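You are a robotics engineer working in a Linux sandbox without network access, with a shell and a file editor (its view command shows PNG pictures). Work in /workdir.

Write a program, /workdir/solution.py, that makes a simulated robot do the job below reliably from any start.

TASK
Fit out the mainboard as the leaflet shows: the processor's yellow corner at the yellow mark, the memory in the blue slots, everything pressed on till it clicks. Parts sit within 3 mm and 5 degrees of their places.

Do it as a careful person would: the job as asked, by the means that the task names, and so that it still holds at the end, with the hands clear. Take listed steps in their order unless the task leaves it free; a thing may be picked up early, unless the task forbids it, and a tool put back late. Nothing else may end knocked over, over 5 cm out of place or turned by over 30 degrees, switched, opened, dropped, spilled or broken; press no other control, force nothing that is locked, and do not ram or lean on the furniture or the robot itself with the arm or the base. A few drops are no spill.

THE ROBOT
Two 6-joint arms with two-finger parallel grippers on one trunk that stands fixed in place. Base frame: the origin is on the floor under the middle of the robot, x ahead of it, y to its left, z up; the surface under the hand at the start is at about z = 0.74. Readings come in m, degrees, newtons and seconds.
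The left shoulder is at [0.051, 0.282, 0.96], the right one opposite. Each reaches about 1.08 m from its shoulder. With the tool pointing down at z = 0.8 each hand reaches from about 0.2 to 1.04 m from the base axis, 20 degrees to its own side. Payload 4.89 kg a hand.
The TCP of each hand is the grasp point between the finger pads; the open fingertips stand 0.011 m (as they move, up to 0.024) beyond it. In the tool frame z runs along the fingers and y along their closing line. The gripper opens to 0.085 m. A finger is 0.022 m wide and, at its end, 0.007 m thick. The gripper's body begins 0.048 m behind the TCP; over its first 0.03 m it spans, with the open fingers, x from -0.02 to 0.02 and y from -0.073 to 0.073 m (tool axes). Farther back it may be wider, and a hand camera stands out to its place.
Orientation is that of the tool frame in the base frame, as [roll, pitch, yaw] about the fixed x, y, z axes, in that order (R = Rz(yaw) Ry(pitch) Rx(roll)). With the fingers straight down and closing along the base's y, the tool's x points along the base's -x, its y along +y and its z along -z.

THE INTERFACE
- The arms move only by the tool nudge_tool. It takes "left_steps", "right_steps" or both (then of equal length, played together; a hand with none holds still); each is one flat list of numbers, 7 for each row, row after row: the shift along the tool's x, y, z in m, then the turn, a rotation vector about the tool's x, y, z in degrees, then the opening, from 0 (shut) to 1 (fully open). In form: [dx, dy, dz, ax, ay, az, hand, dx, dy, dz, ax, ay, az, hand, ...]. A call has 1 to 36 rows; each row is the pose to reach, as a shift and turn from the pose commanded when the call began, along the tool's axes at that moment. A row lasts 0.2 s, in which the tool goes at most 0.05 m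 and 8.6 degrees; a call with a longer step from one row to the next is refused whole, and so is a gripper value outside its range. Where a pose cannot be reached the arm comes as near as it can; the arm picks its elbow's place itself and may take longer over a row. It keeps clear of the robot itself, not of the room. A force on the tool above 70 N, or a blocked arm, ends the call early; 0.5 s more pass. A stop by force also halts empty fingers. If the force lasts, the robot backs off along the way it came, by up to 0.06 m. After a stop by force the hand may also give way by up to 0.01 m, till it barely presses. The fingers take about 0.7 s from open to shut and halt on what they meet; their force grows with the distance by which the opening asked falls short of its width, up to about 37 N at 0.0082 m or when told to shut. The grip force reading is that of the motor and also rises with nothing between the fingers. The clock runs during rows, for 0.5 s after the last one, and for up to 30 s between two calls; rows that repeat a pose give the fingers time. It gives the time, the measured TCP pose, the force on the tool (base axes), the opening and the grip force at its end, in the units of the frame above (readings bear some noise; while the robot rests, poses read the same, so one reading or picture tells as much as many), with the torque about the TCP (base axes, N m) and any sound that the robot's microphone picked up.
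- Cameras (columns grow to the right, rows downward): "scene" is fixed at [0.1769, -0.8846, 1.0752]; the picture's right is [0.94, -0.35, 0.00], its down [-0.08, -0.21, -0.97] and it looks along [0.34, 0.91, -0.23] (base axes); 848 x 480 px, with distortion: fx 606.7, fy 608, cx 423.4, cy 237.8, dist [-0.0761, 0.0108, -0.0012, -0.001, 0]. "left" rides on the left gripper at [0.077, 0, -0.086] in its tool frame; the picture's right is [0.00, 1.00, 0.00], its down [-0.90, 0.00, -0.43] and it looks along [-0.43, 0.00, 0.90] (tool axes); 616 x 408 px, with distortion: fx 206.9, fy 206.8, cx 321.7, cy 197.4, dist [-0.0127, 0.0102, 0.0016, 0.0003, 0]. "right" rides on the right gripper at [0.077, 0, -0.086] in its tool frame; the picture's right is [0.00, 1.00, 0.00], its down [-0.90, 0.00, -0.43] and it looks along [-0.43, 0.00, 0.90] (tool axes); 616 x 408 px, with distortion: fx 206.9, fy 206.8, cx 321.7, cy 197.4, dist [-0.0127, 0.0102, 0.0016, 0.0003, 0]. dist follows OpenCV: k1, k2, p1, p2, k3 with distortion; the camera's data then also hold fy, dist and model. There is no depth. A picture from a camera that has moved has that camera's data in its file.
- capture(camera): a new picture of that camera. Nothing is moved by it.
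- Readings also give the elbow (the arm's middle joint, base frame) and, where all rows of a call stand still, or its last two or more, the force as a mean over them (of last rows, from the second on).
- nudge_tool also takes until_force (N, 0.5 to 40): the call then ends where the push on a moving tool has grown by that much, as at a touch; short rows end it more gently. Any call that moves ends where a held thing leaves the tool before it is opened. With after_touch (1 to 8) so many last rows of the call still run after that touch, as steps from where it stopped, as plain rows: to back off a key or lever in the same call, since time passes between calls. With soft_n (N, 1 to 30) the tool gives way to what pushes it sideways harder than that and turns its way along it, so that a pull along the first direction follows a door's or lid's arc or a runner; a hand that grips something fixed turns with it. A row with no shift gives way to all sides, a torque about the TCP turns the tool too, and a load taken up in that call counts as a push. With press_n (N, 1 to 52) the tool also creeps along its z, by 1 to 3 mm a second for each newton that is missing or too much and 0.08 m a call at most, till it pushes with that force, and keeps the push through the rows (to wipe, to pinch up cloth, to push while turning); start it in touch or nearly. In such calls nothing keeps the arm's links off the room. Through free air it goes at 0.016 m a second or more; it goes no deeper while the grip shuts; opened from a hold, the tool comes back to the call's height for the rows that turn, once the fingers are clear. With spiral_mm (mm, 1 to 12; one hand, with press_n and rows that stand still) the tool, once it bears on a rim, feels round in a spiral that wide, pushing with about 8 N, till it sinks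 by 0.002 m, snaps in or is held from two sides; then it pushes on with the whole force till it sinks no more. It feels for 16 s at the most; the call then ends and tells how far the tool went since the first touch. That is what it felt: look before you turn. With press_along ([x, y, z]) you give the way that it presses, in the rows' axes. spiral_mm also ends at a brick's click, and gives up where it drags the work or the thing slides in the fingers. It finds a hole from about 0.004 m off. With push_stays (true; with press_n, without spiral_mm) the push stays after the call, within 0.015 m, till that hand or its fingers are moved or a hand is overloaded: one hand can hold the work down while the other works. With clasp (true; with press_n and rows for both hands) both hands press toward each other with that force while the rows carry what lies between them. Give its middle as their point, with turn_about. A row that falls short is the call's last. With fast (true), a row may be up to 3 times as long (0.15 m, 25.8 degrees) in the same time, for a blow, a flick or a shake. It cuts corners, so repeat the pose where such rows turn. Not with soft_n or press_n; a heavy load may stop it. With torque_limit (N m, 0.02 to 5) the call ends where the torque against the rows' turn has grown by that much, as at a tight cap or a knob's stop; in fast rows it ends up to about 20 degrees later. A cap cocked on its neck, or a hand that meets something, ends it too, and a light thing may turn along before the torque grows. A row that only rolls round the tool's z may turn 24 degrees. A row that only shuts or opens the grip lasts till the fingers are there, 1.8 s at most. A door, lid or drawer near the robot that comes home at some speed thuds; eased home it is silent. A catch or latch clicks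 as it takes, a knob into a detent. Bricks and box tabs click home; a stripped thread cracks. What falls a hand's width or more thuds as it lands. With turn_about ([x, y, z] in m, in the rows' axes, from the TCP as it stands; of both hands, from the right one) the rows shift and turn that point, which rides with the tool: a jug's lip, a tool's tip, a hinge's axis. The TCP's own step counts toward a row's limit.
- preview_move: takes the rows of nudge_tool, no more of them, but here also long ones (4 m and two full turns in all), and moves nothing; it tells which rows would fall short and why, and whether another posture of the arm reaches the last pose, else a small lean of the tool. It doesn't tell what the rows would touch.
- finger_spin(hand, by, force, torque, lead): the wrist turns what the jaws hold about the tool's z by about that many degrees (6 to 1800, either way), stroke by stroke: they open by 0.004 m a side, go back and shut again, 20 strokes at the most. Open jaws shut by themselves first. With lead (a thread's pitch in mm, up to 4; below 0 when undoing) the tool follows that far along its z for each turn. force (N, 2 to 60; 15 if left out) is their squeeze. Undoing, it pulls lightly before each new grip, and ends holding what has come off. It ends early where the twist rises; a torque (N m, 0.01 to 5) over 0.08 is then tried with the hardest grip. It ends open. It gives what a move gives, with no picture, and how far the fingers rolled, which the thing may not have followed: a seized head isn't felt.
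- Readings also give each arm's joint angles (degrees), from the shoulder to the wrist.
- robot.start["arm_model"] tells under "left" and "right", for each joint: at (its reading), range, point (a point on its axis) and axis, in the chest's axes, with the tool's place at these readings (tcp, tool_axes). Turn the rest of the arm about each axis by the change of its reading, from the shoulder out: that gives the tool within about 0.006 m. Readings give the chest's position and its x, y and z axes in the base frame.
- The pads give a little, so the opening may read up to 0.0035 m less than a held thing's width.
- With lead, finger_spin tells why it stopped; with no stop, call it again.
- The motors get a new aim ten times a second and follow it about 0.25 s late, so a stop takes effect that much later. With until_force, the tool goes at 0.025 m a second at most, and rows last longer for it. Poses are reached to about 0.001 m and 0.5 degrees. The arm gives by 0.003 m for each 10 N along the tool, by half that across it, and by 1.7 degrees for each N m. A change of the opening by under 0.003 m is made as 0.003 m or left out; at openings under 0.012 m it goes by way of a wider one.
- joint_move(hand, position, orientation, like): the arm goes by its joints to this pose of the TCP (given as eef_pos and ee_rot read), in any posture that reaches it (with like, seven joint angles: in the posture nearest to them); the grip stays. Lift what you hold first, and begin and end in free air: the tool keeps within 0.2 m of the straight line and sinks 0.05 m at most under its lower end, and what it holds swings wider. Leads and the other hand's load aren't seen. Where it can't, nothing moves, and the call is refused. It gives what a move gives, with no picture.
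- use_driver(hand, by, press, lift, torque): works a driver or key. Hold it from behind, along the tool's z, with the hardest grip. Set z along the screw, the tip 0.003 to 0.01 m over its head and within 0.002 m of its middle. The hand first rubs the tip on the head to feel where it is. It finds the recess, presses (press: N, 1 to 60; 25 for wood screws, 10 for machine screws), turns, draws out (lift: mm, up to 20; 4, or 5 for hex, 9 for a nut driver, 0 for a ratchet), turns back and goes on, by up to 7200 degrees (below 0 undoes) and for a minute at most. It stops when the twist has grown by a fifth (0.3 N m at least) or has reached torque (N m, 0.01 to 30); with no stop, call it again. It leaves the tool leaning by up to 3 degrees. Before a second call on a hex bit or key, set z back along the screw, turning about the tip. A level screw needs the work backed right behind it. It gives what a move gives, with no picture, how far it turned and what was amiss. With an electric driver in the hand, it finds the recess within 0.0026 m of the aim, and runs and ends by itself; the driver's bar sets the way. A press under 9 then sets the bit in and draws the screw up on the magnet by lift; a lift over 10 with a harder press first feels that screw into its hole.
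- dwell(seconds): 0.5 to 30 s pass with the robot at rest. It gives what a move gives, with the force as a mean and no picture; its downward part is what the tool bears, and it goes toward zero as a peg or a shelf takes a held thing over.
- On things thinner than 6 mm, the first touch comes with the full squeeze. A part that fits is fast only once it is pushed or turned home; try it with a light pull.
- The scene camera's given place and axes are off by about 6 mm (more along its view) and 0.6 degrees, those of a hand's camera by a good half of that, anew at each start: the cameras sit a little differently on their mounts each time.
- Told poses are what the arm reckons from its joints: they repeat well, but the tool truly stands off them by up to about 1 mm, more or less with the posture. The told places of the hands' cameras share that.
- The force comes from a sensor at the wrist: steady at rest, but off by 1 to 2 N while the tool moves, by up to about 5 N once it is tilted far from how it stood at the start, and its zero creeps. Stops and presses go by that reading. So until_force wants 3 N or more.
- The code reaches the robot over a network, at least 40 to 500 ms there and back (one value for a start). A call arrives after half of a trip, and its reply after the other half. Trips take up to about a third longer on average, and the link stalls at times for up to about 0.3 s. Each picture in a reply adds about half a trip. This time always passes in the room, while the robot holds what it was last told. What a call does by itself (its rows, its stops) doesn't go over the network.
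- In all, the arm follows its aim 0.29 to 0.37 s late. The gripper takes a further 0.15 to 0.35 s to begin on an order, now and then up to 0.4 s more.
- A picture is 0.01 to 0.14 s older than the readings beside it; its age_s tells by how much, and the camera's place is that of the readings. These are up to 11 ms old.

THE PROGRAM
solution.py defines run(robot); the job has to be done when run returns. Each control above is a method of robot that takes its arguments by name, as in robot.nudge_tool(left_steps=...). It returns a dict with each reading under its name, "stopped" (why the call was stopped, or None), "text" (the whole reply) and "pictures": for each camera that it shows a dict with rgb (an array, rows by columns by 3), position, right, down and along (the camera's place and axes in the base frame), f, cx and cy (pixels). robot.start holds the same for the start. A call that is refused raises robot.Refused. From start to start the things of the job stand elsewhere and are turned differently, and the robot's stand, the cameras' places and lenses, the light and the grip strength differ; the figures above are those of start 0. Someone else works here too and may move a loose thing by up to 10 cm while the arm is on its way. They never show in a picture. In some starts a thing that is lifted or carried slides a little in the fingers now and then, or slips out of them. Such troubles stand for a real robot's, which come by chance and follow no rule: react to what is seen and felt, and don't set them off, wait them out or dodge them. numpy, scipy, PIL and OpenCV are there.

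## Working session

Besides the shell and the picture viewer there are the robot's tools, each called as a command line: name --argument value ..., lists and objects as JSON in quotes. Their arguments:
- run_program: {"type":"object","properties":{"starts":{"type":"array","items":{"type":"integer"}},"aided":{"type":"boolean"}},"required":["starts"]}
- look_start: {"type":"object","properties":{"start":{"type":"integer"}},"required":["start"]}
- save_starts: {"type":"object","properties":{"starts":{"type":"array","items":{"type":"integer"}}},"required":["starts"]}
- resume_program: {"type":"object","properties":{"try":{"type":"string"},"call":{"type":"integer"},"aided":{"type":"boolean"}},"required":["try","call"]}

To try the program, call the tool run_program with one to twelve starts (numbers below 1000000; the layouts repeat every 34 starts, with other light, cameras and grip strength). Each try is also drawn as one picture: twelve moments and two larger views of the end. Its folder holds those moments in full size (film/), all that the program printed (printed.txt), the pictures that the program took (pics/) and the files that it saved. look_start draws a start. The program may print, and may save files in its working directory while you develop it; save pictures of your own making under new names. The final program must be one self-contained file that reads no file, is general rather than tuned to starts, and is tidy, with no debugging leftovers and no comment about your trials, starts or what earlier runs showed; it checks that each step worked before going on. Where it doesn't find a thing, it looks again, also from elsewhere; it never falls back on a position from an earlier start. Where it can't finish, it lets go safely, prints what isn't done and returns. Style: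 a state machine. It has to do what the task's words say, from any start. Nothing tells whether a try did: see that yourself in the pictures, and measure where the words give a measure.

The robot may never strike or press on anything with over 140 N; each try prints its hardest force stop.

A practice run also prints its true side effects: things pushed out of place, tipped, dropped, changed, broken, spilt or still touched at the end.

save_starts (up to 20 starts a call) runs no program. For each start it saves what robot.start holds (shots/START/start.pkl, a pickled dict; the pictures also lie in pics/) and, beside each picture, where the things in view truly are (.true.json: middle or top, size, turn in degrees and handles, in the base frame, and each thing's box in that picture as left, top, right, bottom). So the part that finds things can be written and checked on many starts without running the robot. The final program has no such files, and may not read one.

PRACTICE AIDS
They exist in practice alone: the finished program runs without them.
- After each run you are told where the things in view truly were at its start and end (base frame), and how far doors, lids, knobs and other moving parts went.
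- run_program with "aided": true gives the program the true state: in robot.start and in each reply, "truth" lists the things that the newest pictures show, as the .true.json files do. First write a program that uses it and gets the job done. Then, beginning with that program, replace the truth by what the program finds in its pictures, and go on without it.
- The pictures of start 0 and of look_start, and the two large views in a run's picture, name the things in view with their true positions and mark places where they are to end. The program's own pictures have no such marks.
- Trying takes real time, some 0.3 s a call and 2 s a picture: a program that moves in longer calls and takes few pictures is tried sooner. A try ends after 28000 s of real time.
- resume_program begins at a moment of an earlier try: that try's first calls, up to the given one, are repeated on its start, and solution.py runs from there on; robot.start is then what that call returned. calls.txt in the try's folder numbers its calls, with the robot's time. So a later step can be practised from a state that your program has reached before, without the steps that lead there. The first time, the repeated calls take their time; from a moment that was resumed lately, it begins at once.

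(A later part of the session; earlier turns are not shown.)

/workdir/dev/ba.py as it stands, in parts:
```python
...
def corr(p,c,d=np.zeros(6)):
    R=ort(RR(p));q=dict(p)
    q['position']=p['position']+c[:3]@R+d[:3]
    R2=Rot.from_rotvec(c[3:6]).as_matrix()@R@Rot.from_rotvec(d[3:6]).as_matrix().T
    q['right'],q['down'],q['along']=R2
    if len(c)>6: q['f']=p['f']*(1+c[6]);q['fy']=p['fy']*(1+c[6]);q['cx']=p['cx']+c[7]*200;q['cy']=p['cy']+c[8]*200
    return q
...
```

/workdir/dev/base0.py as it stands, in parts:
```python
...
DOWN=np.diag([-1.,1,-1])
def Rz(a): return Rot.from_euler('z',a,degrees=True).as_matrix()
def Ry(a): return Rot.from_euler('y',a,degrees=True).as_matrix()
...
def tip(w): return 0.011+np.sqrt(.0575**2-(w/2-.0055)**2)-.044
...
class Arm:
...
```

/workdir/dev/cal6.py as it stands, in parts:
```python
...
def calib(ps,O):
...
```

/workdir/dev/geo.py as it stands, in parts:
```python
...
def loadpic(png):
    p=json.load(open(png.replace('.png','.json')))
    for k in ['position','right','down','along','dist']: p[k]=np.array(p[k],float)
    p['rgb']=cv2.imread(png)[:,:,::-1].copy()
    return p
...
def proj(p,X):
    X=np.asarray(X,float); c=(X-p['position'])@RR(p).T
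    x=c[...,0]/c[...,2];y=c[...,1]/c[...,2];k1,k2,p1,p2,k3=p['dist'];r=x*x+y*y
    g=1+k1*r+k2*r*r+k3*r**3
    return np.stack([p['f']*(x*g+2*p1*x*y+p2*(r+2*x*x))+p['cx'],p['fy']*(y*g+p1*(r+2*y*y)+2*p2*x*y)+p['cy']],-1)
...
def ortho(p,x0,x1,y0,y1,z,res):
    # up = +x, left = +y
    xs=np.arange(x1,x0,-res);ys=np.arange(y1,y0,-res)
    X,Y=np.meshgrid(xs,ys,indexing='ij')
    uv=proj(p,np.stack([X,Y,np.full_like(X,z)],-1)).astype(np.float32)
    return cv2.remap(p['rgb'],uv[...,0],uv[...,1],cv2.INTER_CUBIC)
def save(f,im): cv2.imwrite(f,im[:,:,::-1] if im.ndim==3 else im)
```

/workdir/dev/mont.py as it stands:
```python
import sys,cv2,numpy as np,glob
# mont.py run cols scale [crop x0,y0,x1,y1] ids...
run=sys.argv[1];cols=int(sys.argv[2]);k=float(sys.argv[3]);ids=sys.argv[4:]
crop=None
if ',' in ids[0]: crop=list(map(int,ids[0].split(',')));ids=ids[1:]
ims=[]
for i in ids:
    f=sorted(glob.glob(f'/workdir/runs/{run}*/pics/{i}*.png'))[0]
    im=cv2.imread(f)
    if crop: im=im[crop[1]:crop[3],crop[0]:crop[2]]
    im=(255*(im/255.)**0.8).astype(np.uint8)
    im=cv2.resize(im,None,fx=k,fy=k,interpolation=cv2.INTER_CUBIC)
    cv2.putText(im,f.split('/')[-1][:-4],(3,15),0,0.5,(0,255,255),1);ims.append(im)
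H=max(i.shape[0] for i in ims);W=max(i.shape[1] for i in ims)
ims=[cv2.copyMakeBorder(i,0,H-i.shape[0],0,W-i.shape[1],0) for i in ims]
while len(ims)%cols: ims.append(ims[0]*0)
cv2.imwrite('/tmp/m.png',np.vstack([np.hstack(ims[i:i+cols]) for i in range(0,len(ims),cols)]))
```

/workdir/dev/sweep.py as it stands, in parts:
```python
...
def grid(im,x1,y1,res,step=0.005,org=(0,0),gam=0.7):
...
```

```bash
cd /workdir; sed -e 's/stopped in row \([0-9]*\) ([a-z]* hand): the force on the tool changed by as much as was asked; the commanded pose now lies on the row.s line, as far along as the tool got/S\1/g' -e 's/ m \[[^]]*\]//' -e 's/None//' -e 's/\(right\|left\) t [0-9.]*//' -e 's/\] \[[^]]*\] f/] f/' -e 's/  */ /g' -e 's/\] \[0.[01][^]]*\]$/]/' runs/007_start24/printed.txt | grep -vE "^(\['|aim|lift|up|down|over)" | cut -c1-150 | awk '/=====/{n++} n!=3 && n!=5 && n!=7 && n!=11'; ls runs/007_start24/pics/*right.png | sed 's/.*pics.//;s/_right.png//' | tr '\n' ' ';echo; ls runs/007_start24/pics/*left.png | sed 's/.*pics.//;s/_left.png//' | tr '\n' ' '
```

```text
===== chipset heat sink
shut p [ 0.4578 -0.296 0.7711] err [-0.3 0.1 -0.7] f [ 0.9 -0.4 0.6] w 0.0361 37.3 []
touch p [ 0.535 -0.0232 0.7945] err [0. 0.1 5.7] f [ 0.7 -0.5 1.7] w 0.0361 37.6 S22 ["S22"]
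press p [ 0.535 -0.0232 0.793 ] err [ 0. 0.1 25.2] f [0.2 0.1 2. ] w 0.0361 37.9 S11 ['heard: snap', "S11"]
open p [ 0.535 -0.0231 0.793 ] err [0. 0.1 0. ] f [ 0.4 -0.6 0.9] w 0.0448 0.0 []
===== narrow heat sink
shut p [ 0.4439 -0.0721 0.7782] err [ 0.3 -0.6 0.7] f [ 1.1 -0.2 1. ] w 0.0141 37.3 []
 TRUE narrow heat sink [-169. -132.7 752. ] -114.0 0 [0.74, 0.764]
 TRUE narrow heat sink [-169. -132.7 855. ] -114.0 0 [0.843, 0.867]
 p [0.7173 0.0348 0.878 ] err [ 0.3 1.1 -2. ] f [ 0.1 -0.9 -0.4] w 0.0141 38.0 []
 TRUE narrow heat sink [104. -27.7 795. ] -90.0 1 [0.783, 0.807]
touch p [0.7172 0.033 0.8013] err [ 0.2 -0.7 5.2] f [ 0.9 -0.2 1. ] w 0.0141 37.9 S23 ["S23"]
 TRUE narrow heat sink [104. -27.7 775. ] -90.0 1 [0.763, 0.788]
press p [0.7172 0.0327 0.8002] err [ 0.2 -1. 25.1] f [ 0. -0.9 2.9] w 0.0141 37.6 S13 ['heard: snap', "S13"]
 TRUE narrow heat sink [104. -27.7 774. ] -90.0 0 [0.762, 0.786]
open p [0.7166 0.0334 0.799 ] err [-0.6 0.7 -1.2] f [ 0.3 -0.2 0.8] w 0.0201 0.0 []
 TRUE narrow heat sink [104. -27.7 774. ] -90.0 0 [0.762, 0.786]
===== memory stick
shut p [0.6737 0.2608 0.7875] err [0.7 0.1 0.1] f [-0.4 -1.2 0.3] w 0.0034 33.7 []
 TRUE memory stick [ 60. 200.3 760. ] -90.0 1 [0.744, 0.775]
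 TRUE memory stick [ 59. 201.3 852. ] -90.0 0 [0.836, 0.867]
 TRUE memory stick [ 43. -89.7 797. ] -90.0 0 [0.782, 0.813]
touch p [ 0.6556 -0.0299 0.8096] err [0.6 0.4 8.1] f [0.3 0.4 1.3] w 0.0034 33.5 S20 ["S20"]
 TRUE memory stick [ 42. -89.7 782. ] -90.0 0 [0.766, 0.797]
press p [ 0.6553 -0.0311 0.8055] err [ 0.3 -0.8 25. ] f [0.7 0.3 1.1] w 0.0034 33.7 S11 ['heard: snap', "S11"]
 TRUE memory stick [ 42. -91.7 778. ] -90.0 0 [0.763, 0.794]
open p [ 0.655 -0.0297 0.8053] err [-0.3 1.4 -0.2] f [-0.1 0.7 0.6] w 0.0099 0.1 []
 TRUE memory stick [ 42. -91.7 778. ] -90.0 0 [0.763, 0.794]
===== memory stick
shut p [0.673 0.3328 0.7869] err [ 0. 0.1 -0.5] f [-0.4 0. 0.9] w 0.0034 34.1 []
 TRUE memory stick [ 60. 272.3 760. ] -90.0 1 [0.744, 0.775]
 TRUE memory stick [ 60. 272.3 852. ] -90.0 0 [0.837, 0.868]
 TRUE memory stick [ 42. 91.3 798. ] -90.0 0 [0.782, 0.813]
touch p [0.6552 0.1517 0.8133] err [ 0.2 0. 11.8] f [-0.2 0.5 1.2] w 0.0034 33.7 S16 ["S16"]
 TRUE memory stick [ 42. 91.3 786. ] -90.0 0 [0.77, 0.801]
press p [0.6549 0.1509 0.8058] err [-0.1 -0.8 25.3] f [ 1. -0.8 0.3] w 0.0034 33.1 S16 ['heard: snap', "S16"]
 TRUE memory stick [ 42. 90.3 778. ] -90.0 0 [0.763, 0.794]
open p [0.6547 0.1514 0.8062] err [-0.2 0.5 0.4] f [-0.4 -1.1 2.9] w 0.0099 0.1 []
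 TRUE memory stick [ 42. 90.3 778. ] -90.0 0 [0.763, 0.794]
 p [0.6547 0.1534 0.8789] err [-0.3 1.7 -1.1] f [ 0.1 0.4 -0.2] w 0.0099 0.0 []
===== security module
shut p [0.468 0.247 0.7843] err [ 0. 0.3 -0.1] f [-3.2 0.2 0.4] w 0.0046 34.2 []
 TRUE security module [-145. 186.3 757. ] -90.0 2 [0.743, 0.771]
 TRUE security module [-145. 186.3 870. ] -90.0 5 [0.856, 0.885]
 p [0.591 0.119 0.881] err [-2. 1.3 0. ] f [ 3.1 -4.8 -2. ] w 0.0201 0.1 []
 TRUE security module [-103. 17.3 792. ] -90.0 4 [0.778, 0.806]
touch p [0.5097 0.0783 0.8077] err [ 0.7 -0.4 8.7] f [-0.4 -0.3 1.1] w 0.0046 34.7 S18 ["S18"]
 TRUE security module [-103. 17.3 778. ] -90.0 4 [0.763, 0.792]
press p [0.5089 0.0785 0.7981] err [-0.1 -0.2 20.1] f [-2.3 -3.2 0.1] w 0.0046 34.1 S15 ['heard: snap', "S15"]
 TRUE security module [-104. 17.3 776. ] -90.0 1 [0.762, 0.79]
open p [0.5088 0.0784 0.7981] err [-0.1 -0.1 0. ] f [-0.3 0.5 0.6] w 0.0122 0.0 []
 TRUE security module [-104. 17.3 776. ] -90.0 0 [0.762, 0.79]
===== coin cell
 p [ 0.4614 -0.2081 0.88 ] err [-1.6 1.2 0. ] f [ 0.2 -1. -0.2] w 0.0319 0.0 []
shut p [ 0.4637 -0.2089 0.7777] err [ 0.7 0.4 -0.1] f [ 1.1 -0.5 0.1] w 0.0201 38.1 []
 TRUE coin cell [-150. -270.7 756. ] -90.0 2 [0.754, 0.758]
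 TRUE coin cell [-150. -270.7 859. ] -90.0 2 [0.856, 0.861]
 p [0.5148 0.0386 0.8798] err [ 1.8 -0.1 -0.2] f [ 0.5 -0.2 0.5] w 0.0201 38.3 []
 TRUE coin cell [-100. -22.7 785. ] 0.0 3 [0.782, 0.787]
touch p [0.513 0.0391 0.7889] err [0. 0.4 6.5] f [-0.1 -0.8 1.3] w 0.0201 37.7 S21 ["S21"]
 TRUE coin cell [-100. -22.7 767. ] 0.0 3 [0.765, 0.769]
open p [0.513 0.0391 0.7889] err [0. 0. 0.] f [ 0. -0.6 1. ] w 0.0262 0.0 []
 TRUE coin cell [-100. -22.7 766. ] -1.0 0 [0.764, 0.767]
touch p [0.5135 0.0384 0.7912] err [ 0.5 -0.3 5.4] f [-0.5 -1.1 1.3] w 0.0 27.8 S14 ["S14"]
press p [0.5137 0.0386 0.79 ] err [ 0.7 -0.1 24.2] f [-0.3 -1.1 2.8] w 0.0 27.8 S11 ['heard: snap', "S11"]
 TRUE coin cell [-100. -22.7 765. ] -1.0 0 [0.763, 0.766]
===== blue network card
shut p [0.4728 0.3456 0.8052] err [-0.2 0.9 0.9] f [-3.8 0.3 1.3] w 0.0015 30.7 []
 TRUE blue network card [-146. 274.3 784. ] -90.0 1 [0.744, 0.824]
 TRUE blue network card [-146. 273.3 919. ] -90.0 0 [0.879, 0.959]
 TRUE blue network card [-98. 55.3 822. ] -90.0 0 [0.782, 0.862]
touch p [0.5204 0.1267 0.8241] err [-0.6 0. 5.2] f [0.2 0. 0.8] w 0.0015 30.4 S23 ["S23"]
 TRUE blue network card [-98. 55.3 803. ] -90.0 0 [0.763, 0.843]
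press p [0.5212 0.1266 0.8242] err [ 0.2 -0.1 26.3] f [0.2 0.5 1.7] w 0.0015 30.7 S10 ["S10"]
 TRUE blue network card [-97. 55.3 803. ] -90.0 0 [0.763, 0.843]
open p [0.5211 0.1266 0.8242] err [-0.1 0. 0. ] f [0. 0.4 0.8] w 0.0141 0.0 []
 TRUE blue network card [-97. 55.3 803. ] -90.0 0 [0.763, 0.843]
193 196 201 205 211 215 220 224 229 263 340 355 360 364 368 374 388 410 
235 241 244 250 254 259 267 273 277 282 285 291 295 301 304 309 313 319 322 327 332 337 344 350 380 385 392 398 402 407 415 420 
```

```bash
cd /workdir; sed -e 's/stopped in row \([0-9]*\) ([a-z]* hand): the force on the tool changed by as much as was asked; the commanded pose now lies on the row.s line, as far along as the tool got/S\1/g' -e 's/ m \[[^]]*\]//' -e 's/None//' -e 's/\(right\|left\) t [0-9.]*//' -e 's/\] \[[^]]*\] f/] f/' -e 's/  */ /g' -e 's/\] \[0.[01][^]]*\]$/]/' runs/007_start24/printed.txt | grep -vE "^(\['|aim|lift|down|over|shut)" | cut -c1-150 | awk '/=====/{n++} n==5 || n==7'; python3 dev/mont.py 007 3 1.3 120,0,520,300 263 340 388 410 301 304 337 398 420
```

```text
===== memory stick
 TRUE memory stick [ 60. 236.3 760. ] -90.0 0 [0.744, 0.775]
 TRUE memory stick [ 60. 236.3 852. ] -90.0 0 [0.837, 0.868]
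 TRUE memory stick [ 42. -71.7 799. ] -90.0 0 [0.784, 0.815]
touch p [ 0.6553 -0.0119 0.8126] err [ 0.3 -0.6 11.1] f [-0.4 0.4 0.7] w 0.0034 33.1 S17 ["S17"]
 TRUE memory stick [ 42. -72.7 786. ] -90.0 0 [0.77, 0.802]
press p [ 0.6552 -0.0122 0.8048] err [ 0.2 -0.9 24.3] f [-1.4 0.2 1.1] w 0.0034 33.4 S17 ['heard: snap', "S17"]
 TRUE memory stick [ 42. -72.7 778. ] -90.0 0 [0.763, 0.794]
open p [ 0.6552 -0.0123 0.8039] err [ 0. -0.1 -0.9] f [-0.1 -0.1 0.3] w 0.0099 0.0 []
up p [ 0.6551 -0.0121 0.8342] err [-0.1 0.1 -0.6] f [-0.7 0.1 -0.1] w 0.0099 0.0 []
 TRUE memory stick [ 42. -72.7 778. ] -90.0 0 [0.763, 0.794]
===== memory stick
 TRUE memory stick [ 60. 308.3 760. ] -90.0 1 [0.744, 0.775]
 TRUE memory stick [ 59. 307.3 852. ] -90.0 0 [0.837, 0.868]
 TRUE memory stick [ 42. 71.3 797. ] -90.0 0 [0.782, 0.813]
touch p [0.6553 0.132 0.8147] err [ 0.3 -0.7 13.2] f [-0.5 0.2 0.8] w 0.0034 33.2 S16 ["S16"]
 TRUE memory stick [ 42. 71.3 786. ] -90.0 0 [0.77, 0.801]
press p [0.6553 0.1319 0.8067] err [ 0.3 -0.8 26.2] f [-2.5 -2.2 2.3] w 0.0034 34.0 S16 ['heard: snap', "S16"]
 TRUE memory stick [ 42. 71.3 778. ] -90.0 0 [0.762, 0.794]
open p [0.6556 0.1331 0.8066] err [ 0.3 1.2 -0.1] f [0. 0.1 0.1] w 0.0099 0.1 []
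up p [0.656 0.1331 0.8363] err [ 0.7 1.2 -0.4] f [0.2 0.3 0. ] w 0.0099 0.2 []
 TRUE memory stick [ 42. 71.3 778. ] -90.0 1 [0.762, 0.794]
```

View /tmp/m.png

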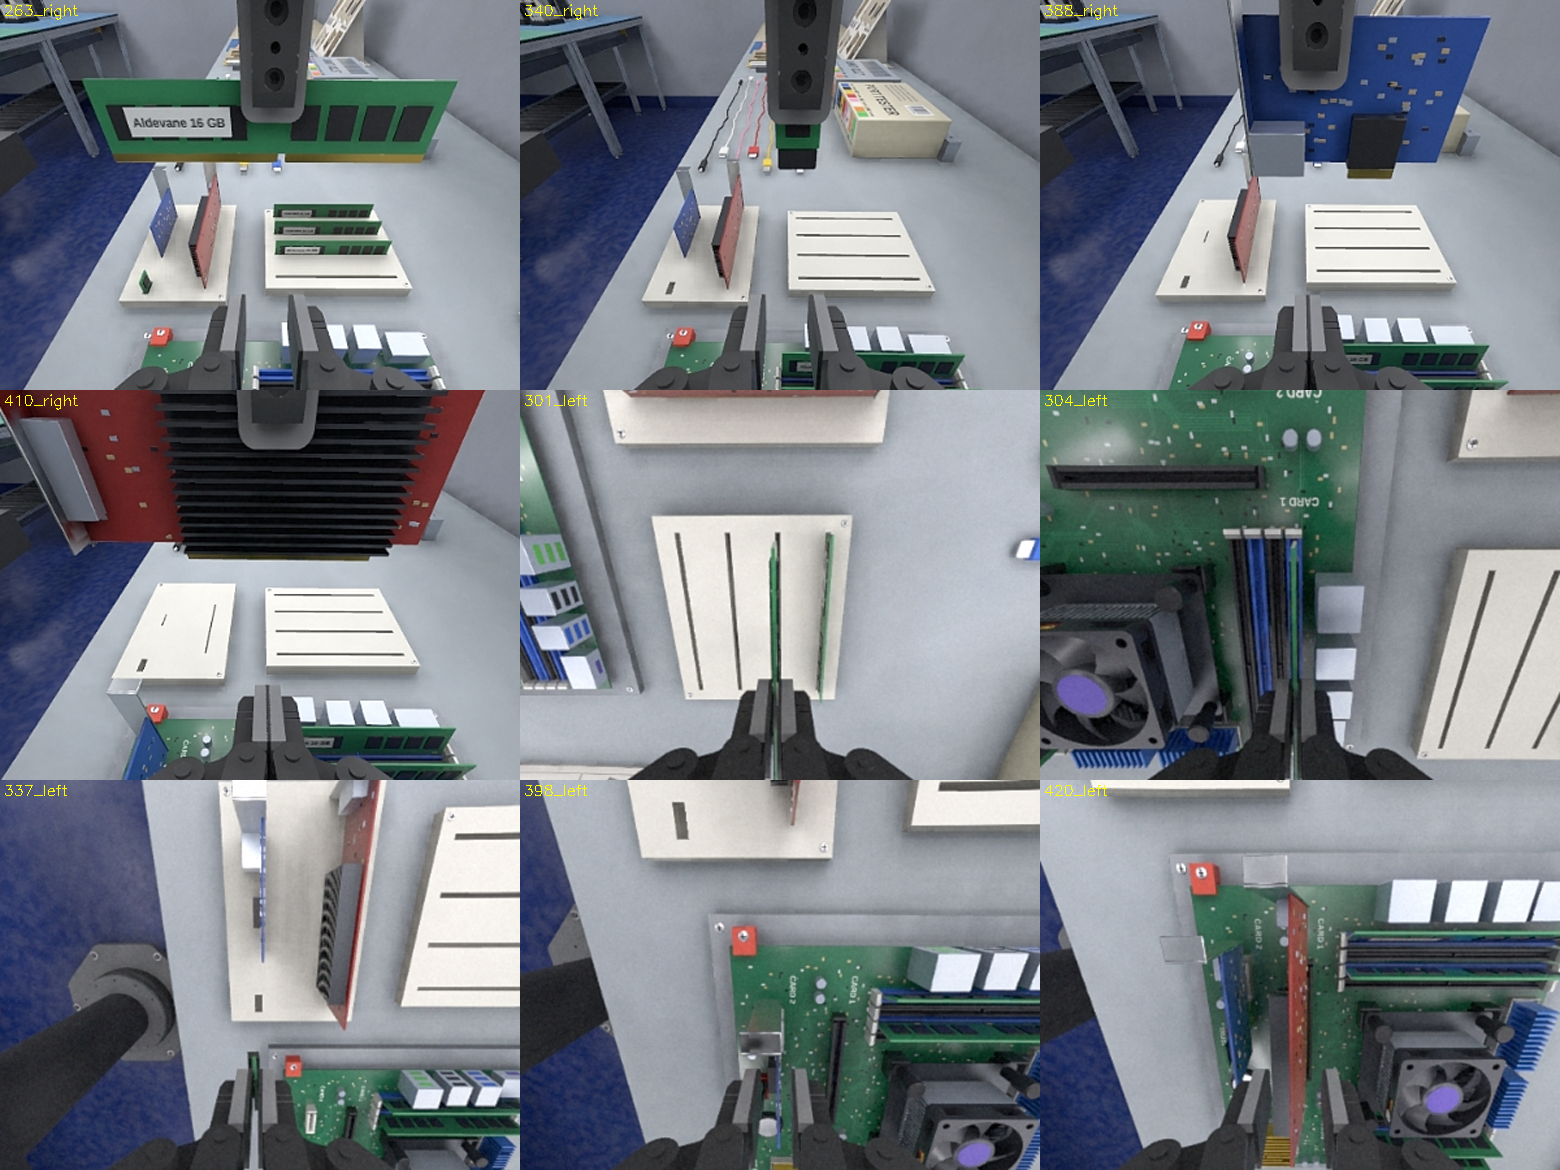

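```bash
cd /workdir/dev
cat > side.py <<'E'
from cal6 import *
c=np.array([-2.24,-3.47,4.79,-2.41,-1.71,5.95])/1e3
def side(k,yoff,x0,x1,z0,z1,res=0.2):
    p=corr(loadpic(f'../runs/007_start24/pics/{k}_right.png'),c)
    T=np.array([0.613-0.02,0.0607+0.12,0.97])
    Z,X=np.meshgrid(np.arange(z1,z0,-res),np.arange(x0,x1,res),indexing='ij')
    uv=proj(p,T+np.stack([X,np.full_like(X,yoff),Z],-1)/1e3).astype(np.float32)
    im=cv2.remap(p['rgb'],uv[...,0],uv[...,1],cv2.INTER_CUBIC)
    return grid(im,z1/1e3,-x0/1e3,res/1e3)
a=np.hstack([side('263',-0.7,-80,80,-55,5),side('340',-1,-30,30,-55,5),side('340',-12,-40,40,-55,5)])
b=np.hstack([side('410',5,-100,80,-80,15),side('388',-0.8,-50,70,-80,15)])
fs=sorted(glob.glob('../runs/007_start24/pics/*left.png'));ps=[loadpic(f) for f in fs]
O=np.array([0.613,0.0605,0.7596]);x=calib(ps,O);O=O+x[6:9]
P={f[-12:-9]:corr(p,x[:6]) for f,p in zip(fs,ps)}
for p in P.values(): p['position']=p['position']-[O[0],O[1],0]
pickle.dump(P,open('r7l.pkl','wb'))
d=np.hstack([grid(ortho(P[k],-0.175,-0.055,0.16,0.3475,z,0.00025),-0.055,0.3475,0.00025)[:480,:750] for k,z in (('407',0.752),('385',0.752))])
save('/tmp/a.png',np.vstack([a,b,d]))
E
python3 side.py
```

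```text
21 [ 3.6  -0.89  5.17 -1.8   2.68  0.67 -0.7  -0.48  0.   -0.17] 0.15277063113992995
```

View /tmp/a.png

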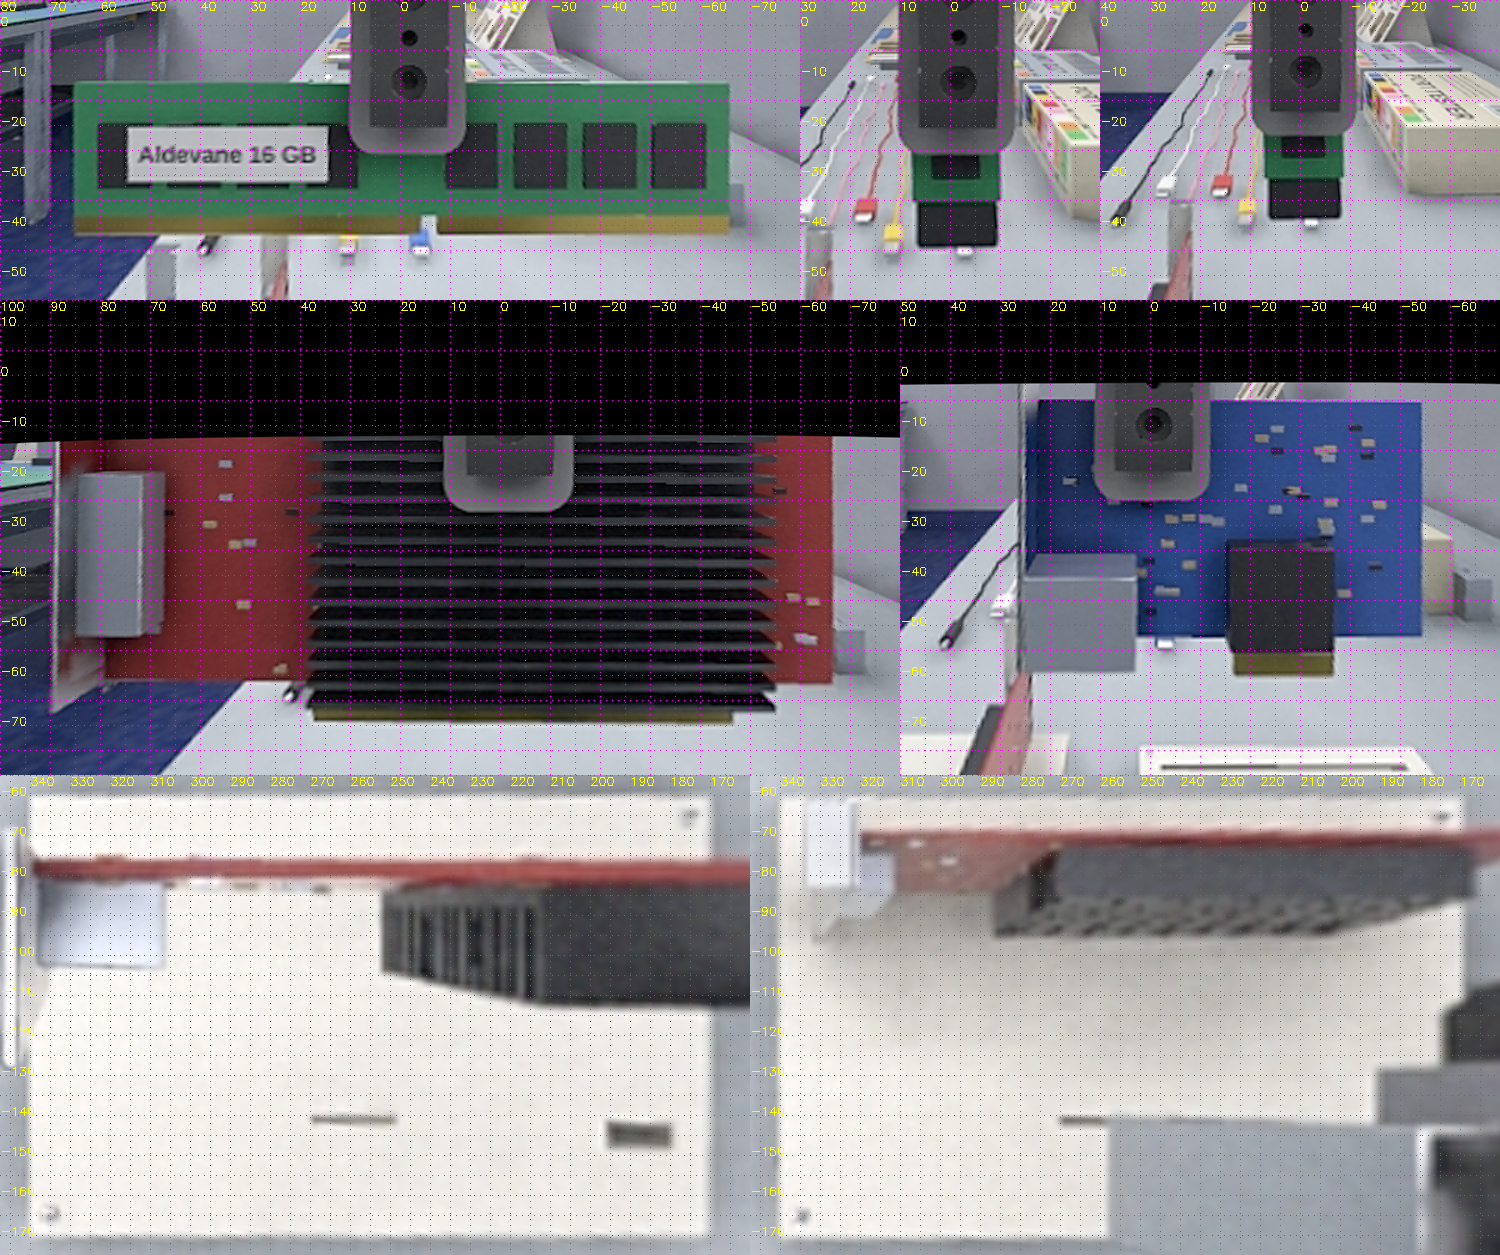

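```bash
cd /workdir
cat dev/base0.py - > solution.py <<'E'
def run(robot):
    T0=robot.start['truth']
    c=[t for t in T0 if t['name']=='red video card'][0]['centre']
    O=np.array([c[0]+0.089,c[1]-0.2626,0]);ZB=0.7596
    A=Arm(robot,'right');B=Arm(robot,'left')
    last={'T':T0}
    def P(x,y,z): return O+np.array([x/1e3,y/1e3,z])
    def near(n,p):
        T=[t for t in last['T'] if t['name']==n]
        return min(T,key=lambda t:np.linalg.norm(np.array(t['centre'])-p)) if T else None
    def go(H,n,tag,*a,**k):
        r=H.go(*a,**k);old=last['T'];last['T']=r['truth']
        for t in r['truth']:
            same=[u for u in old if u['name']==t['name']]
            if same and np.linalg.norm(np.array(t['centre'])-H.p)>0.07 and min(np.linalg.norm(np.subtract(u['centre'],t['centre'])) for u in same)>0.003: print('MOVED',r['time'],tag,t['name'],(np.array(t['centre'])-O)*1e3,t['yaw'],t['tilt'])
        t=near(n,H.p)
        if t: print('  IN',r['time'],tag,n,np.round(H.R.T@(np.array(t['centre'])-H.p)*1e3,1),'yaw',round((t['yaw']-np.degrees(np.arctan2(-H.R[0,1],H.R[1,1])))%360),'tilt',t['tilt'],'w',H.w,r[H.name+'_gripper_force'],'at',np.round((np.array(t['centre'])-O)*1e3))
    def job(H,n,src,off,zt,yaw,w,op,x,y,zt2,yaw2,op2,Z=0.88,sym=None,press=28):
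        print('=====',n)
        for k in range(2):
            t=near(n,P(*src,0.75))
            if t is None or t['tilt']>5: return
            p=np.array(t['centre'])+[off[0]/1e3,off[1]/1e3,0]
            if sym: yaw=(t['yaw']+90+yaw2+sym/2)%sym-sym/2
            go(H,'','to',[p[0],p[1],Z if k==0 else zt+0.06],Rz(yaw)@DOWN,g=min(1,op/85))
        go(H,'','down',[p[0],p[1],zt+tip(w/1e3)],until_force=5)
        go(H,n,'shut',g=0)
        go(H,n,'lift',H.cp+[0,0,0.02],step=0.005);go(H,n,'high',[p[0],p[1],Z],step=0.02)
        R=Rz(yaw2)@DOWN;z=ZB+zt2+tip(w/1e3)
        go(H,n,'carry',P(x,y,Z),R,step=0.025);go(H,n,'over',P(x,y,z+0.02),step=0.02)
        go(H,n,'touch',P(x,y,z-0.004),step=0.0015,until_force=4)
        if press: go(H,n,'press',P(x,y,z-0.025),step=0.0015,until_force=press)
        go(H,n,'open',g=min(1,op2/85));go(H,'','up',H.cp+[0,0,0.02],step=0.005);go(H,n,'done',P(x,y,Z),R)
    B.go([0.5,0.5,1.05],DOWN)
    job(A,'processor',(0,0),(0,0),0.7525,0,37.5,55,35,0,0.0015,0,46,sym=360,press=0)
    job(A,'processor heat sink',(0,0),(0,0),0.752,0,60,85,35,0,0.0195,0,75,sym=180,press=10)
    for i,(sx,sy) in enumerate([(1,1),(1,-1),(-1,1),(-1,-1)]):
        job(A,'push pin',(80-40*i,-336),(0,0),0.768,0,12,30,35+37.5*sx,37.5*sy,0.024,45*sx*sy,20)
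    job(A,'cooler fan',(0,0),(0,0),0.743,0,60,80,35,0,0.0405,0,75,sym=90)
    job(A,'coin cell',(0,0),(0,0),0.7535,0,20,32,-100,-22,0.0025,0,26,press=0)
    A.go([0.5,-0.5,1.05],DOWN)
    job(B,'narrow heat sink',(0,0),(0,0),0.753,0,14,26,104,27,0.016,-90,20,sym=180)
    for i,y in enumerate([-91,-72,91,72]):
        job(B,'memory stick',(60,200+36*i),(0,0),0.7675,0,1.3,16,42,y,0.026,0,5)
    job(B,'security module',(0,0),(0,0),0.760,-90,4,16,-104,18,0.019,-90,12,0.9)
    job(B,'blue network card',(0,0),(7,-15),0.785,-90,2,18,-92,66,0.044,-90,14,0.94)
    job(B,'red video card',(0,0),(1,-15),0.790,-90,14,30,-56,32,0.049,-90,24,0.94)
E
```

```text
(no output)
```

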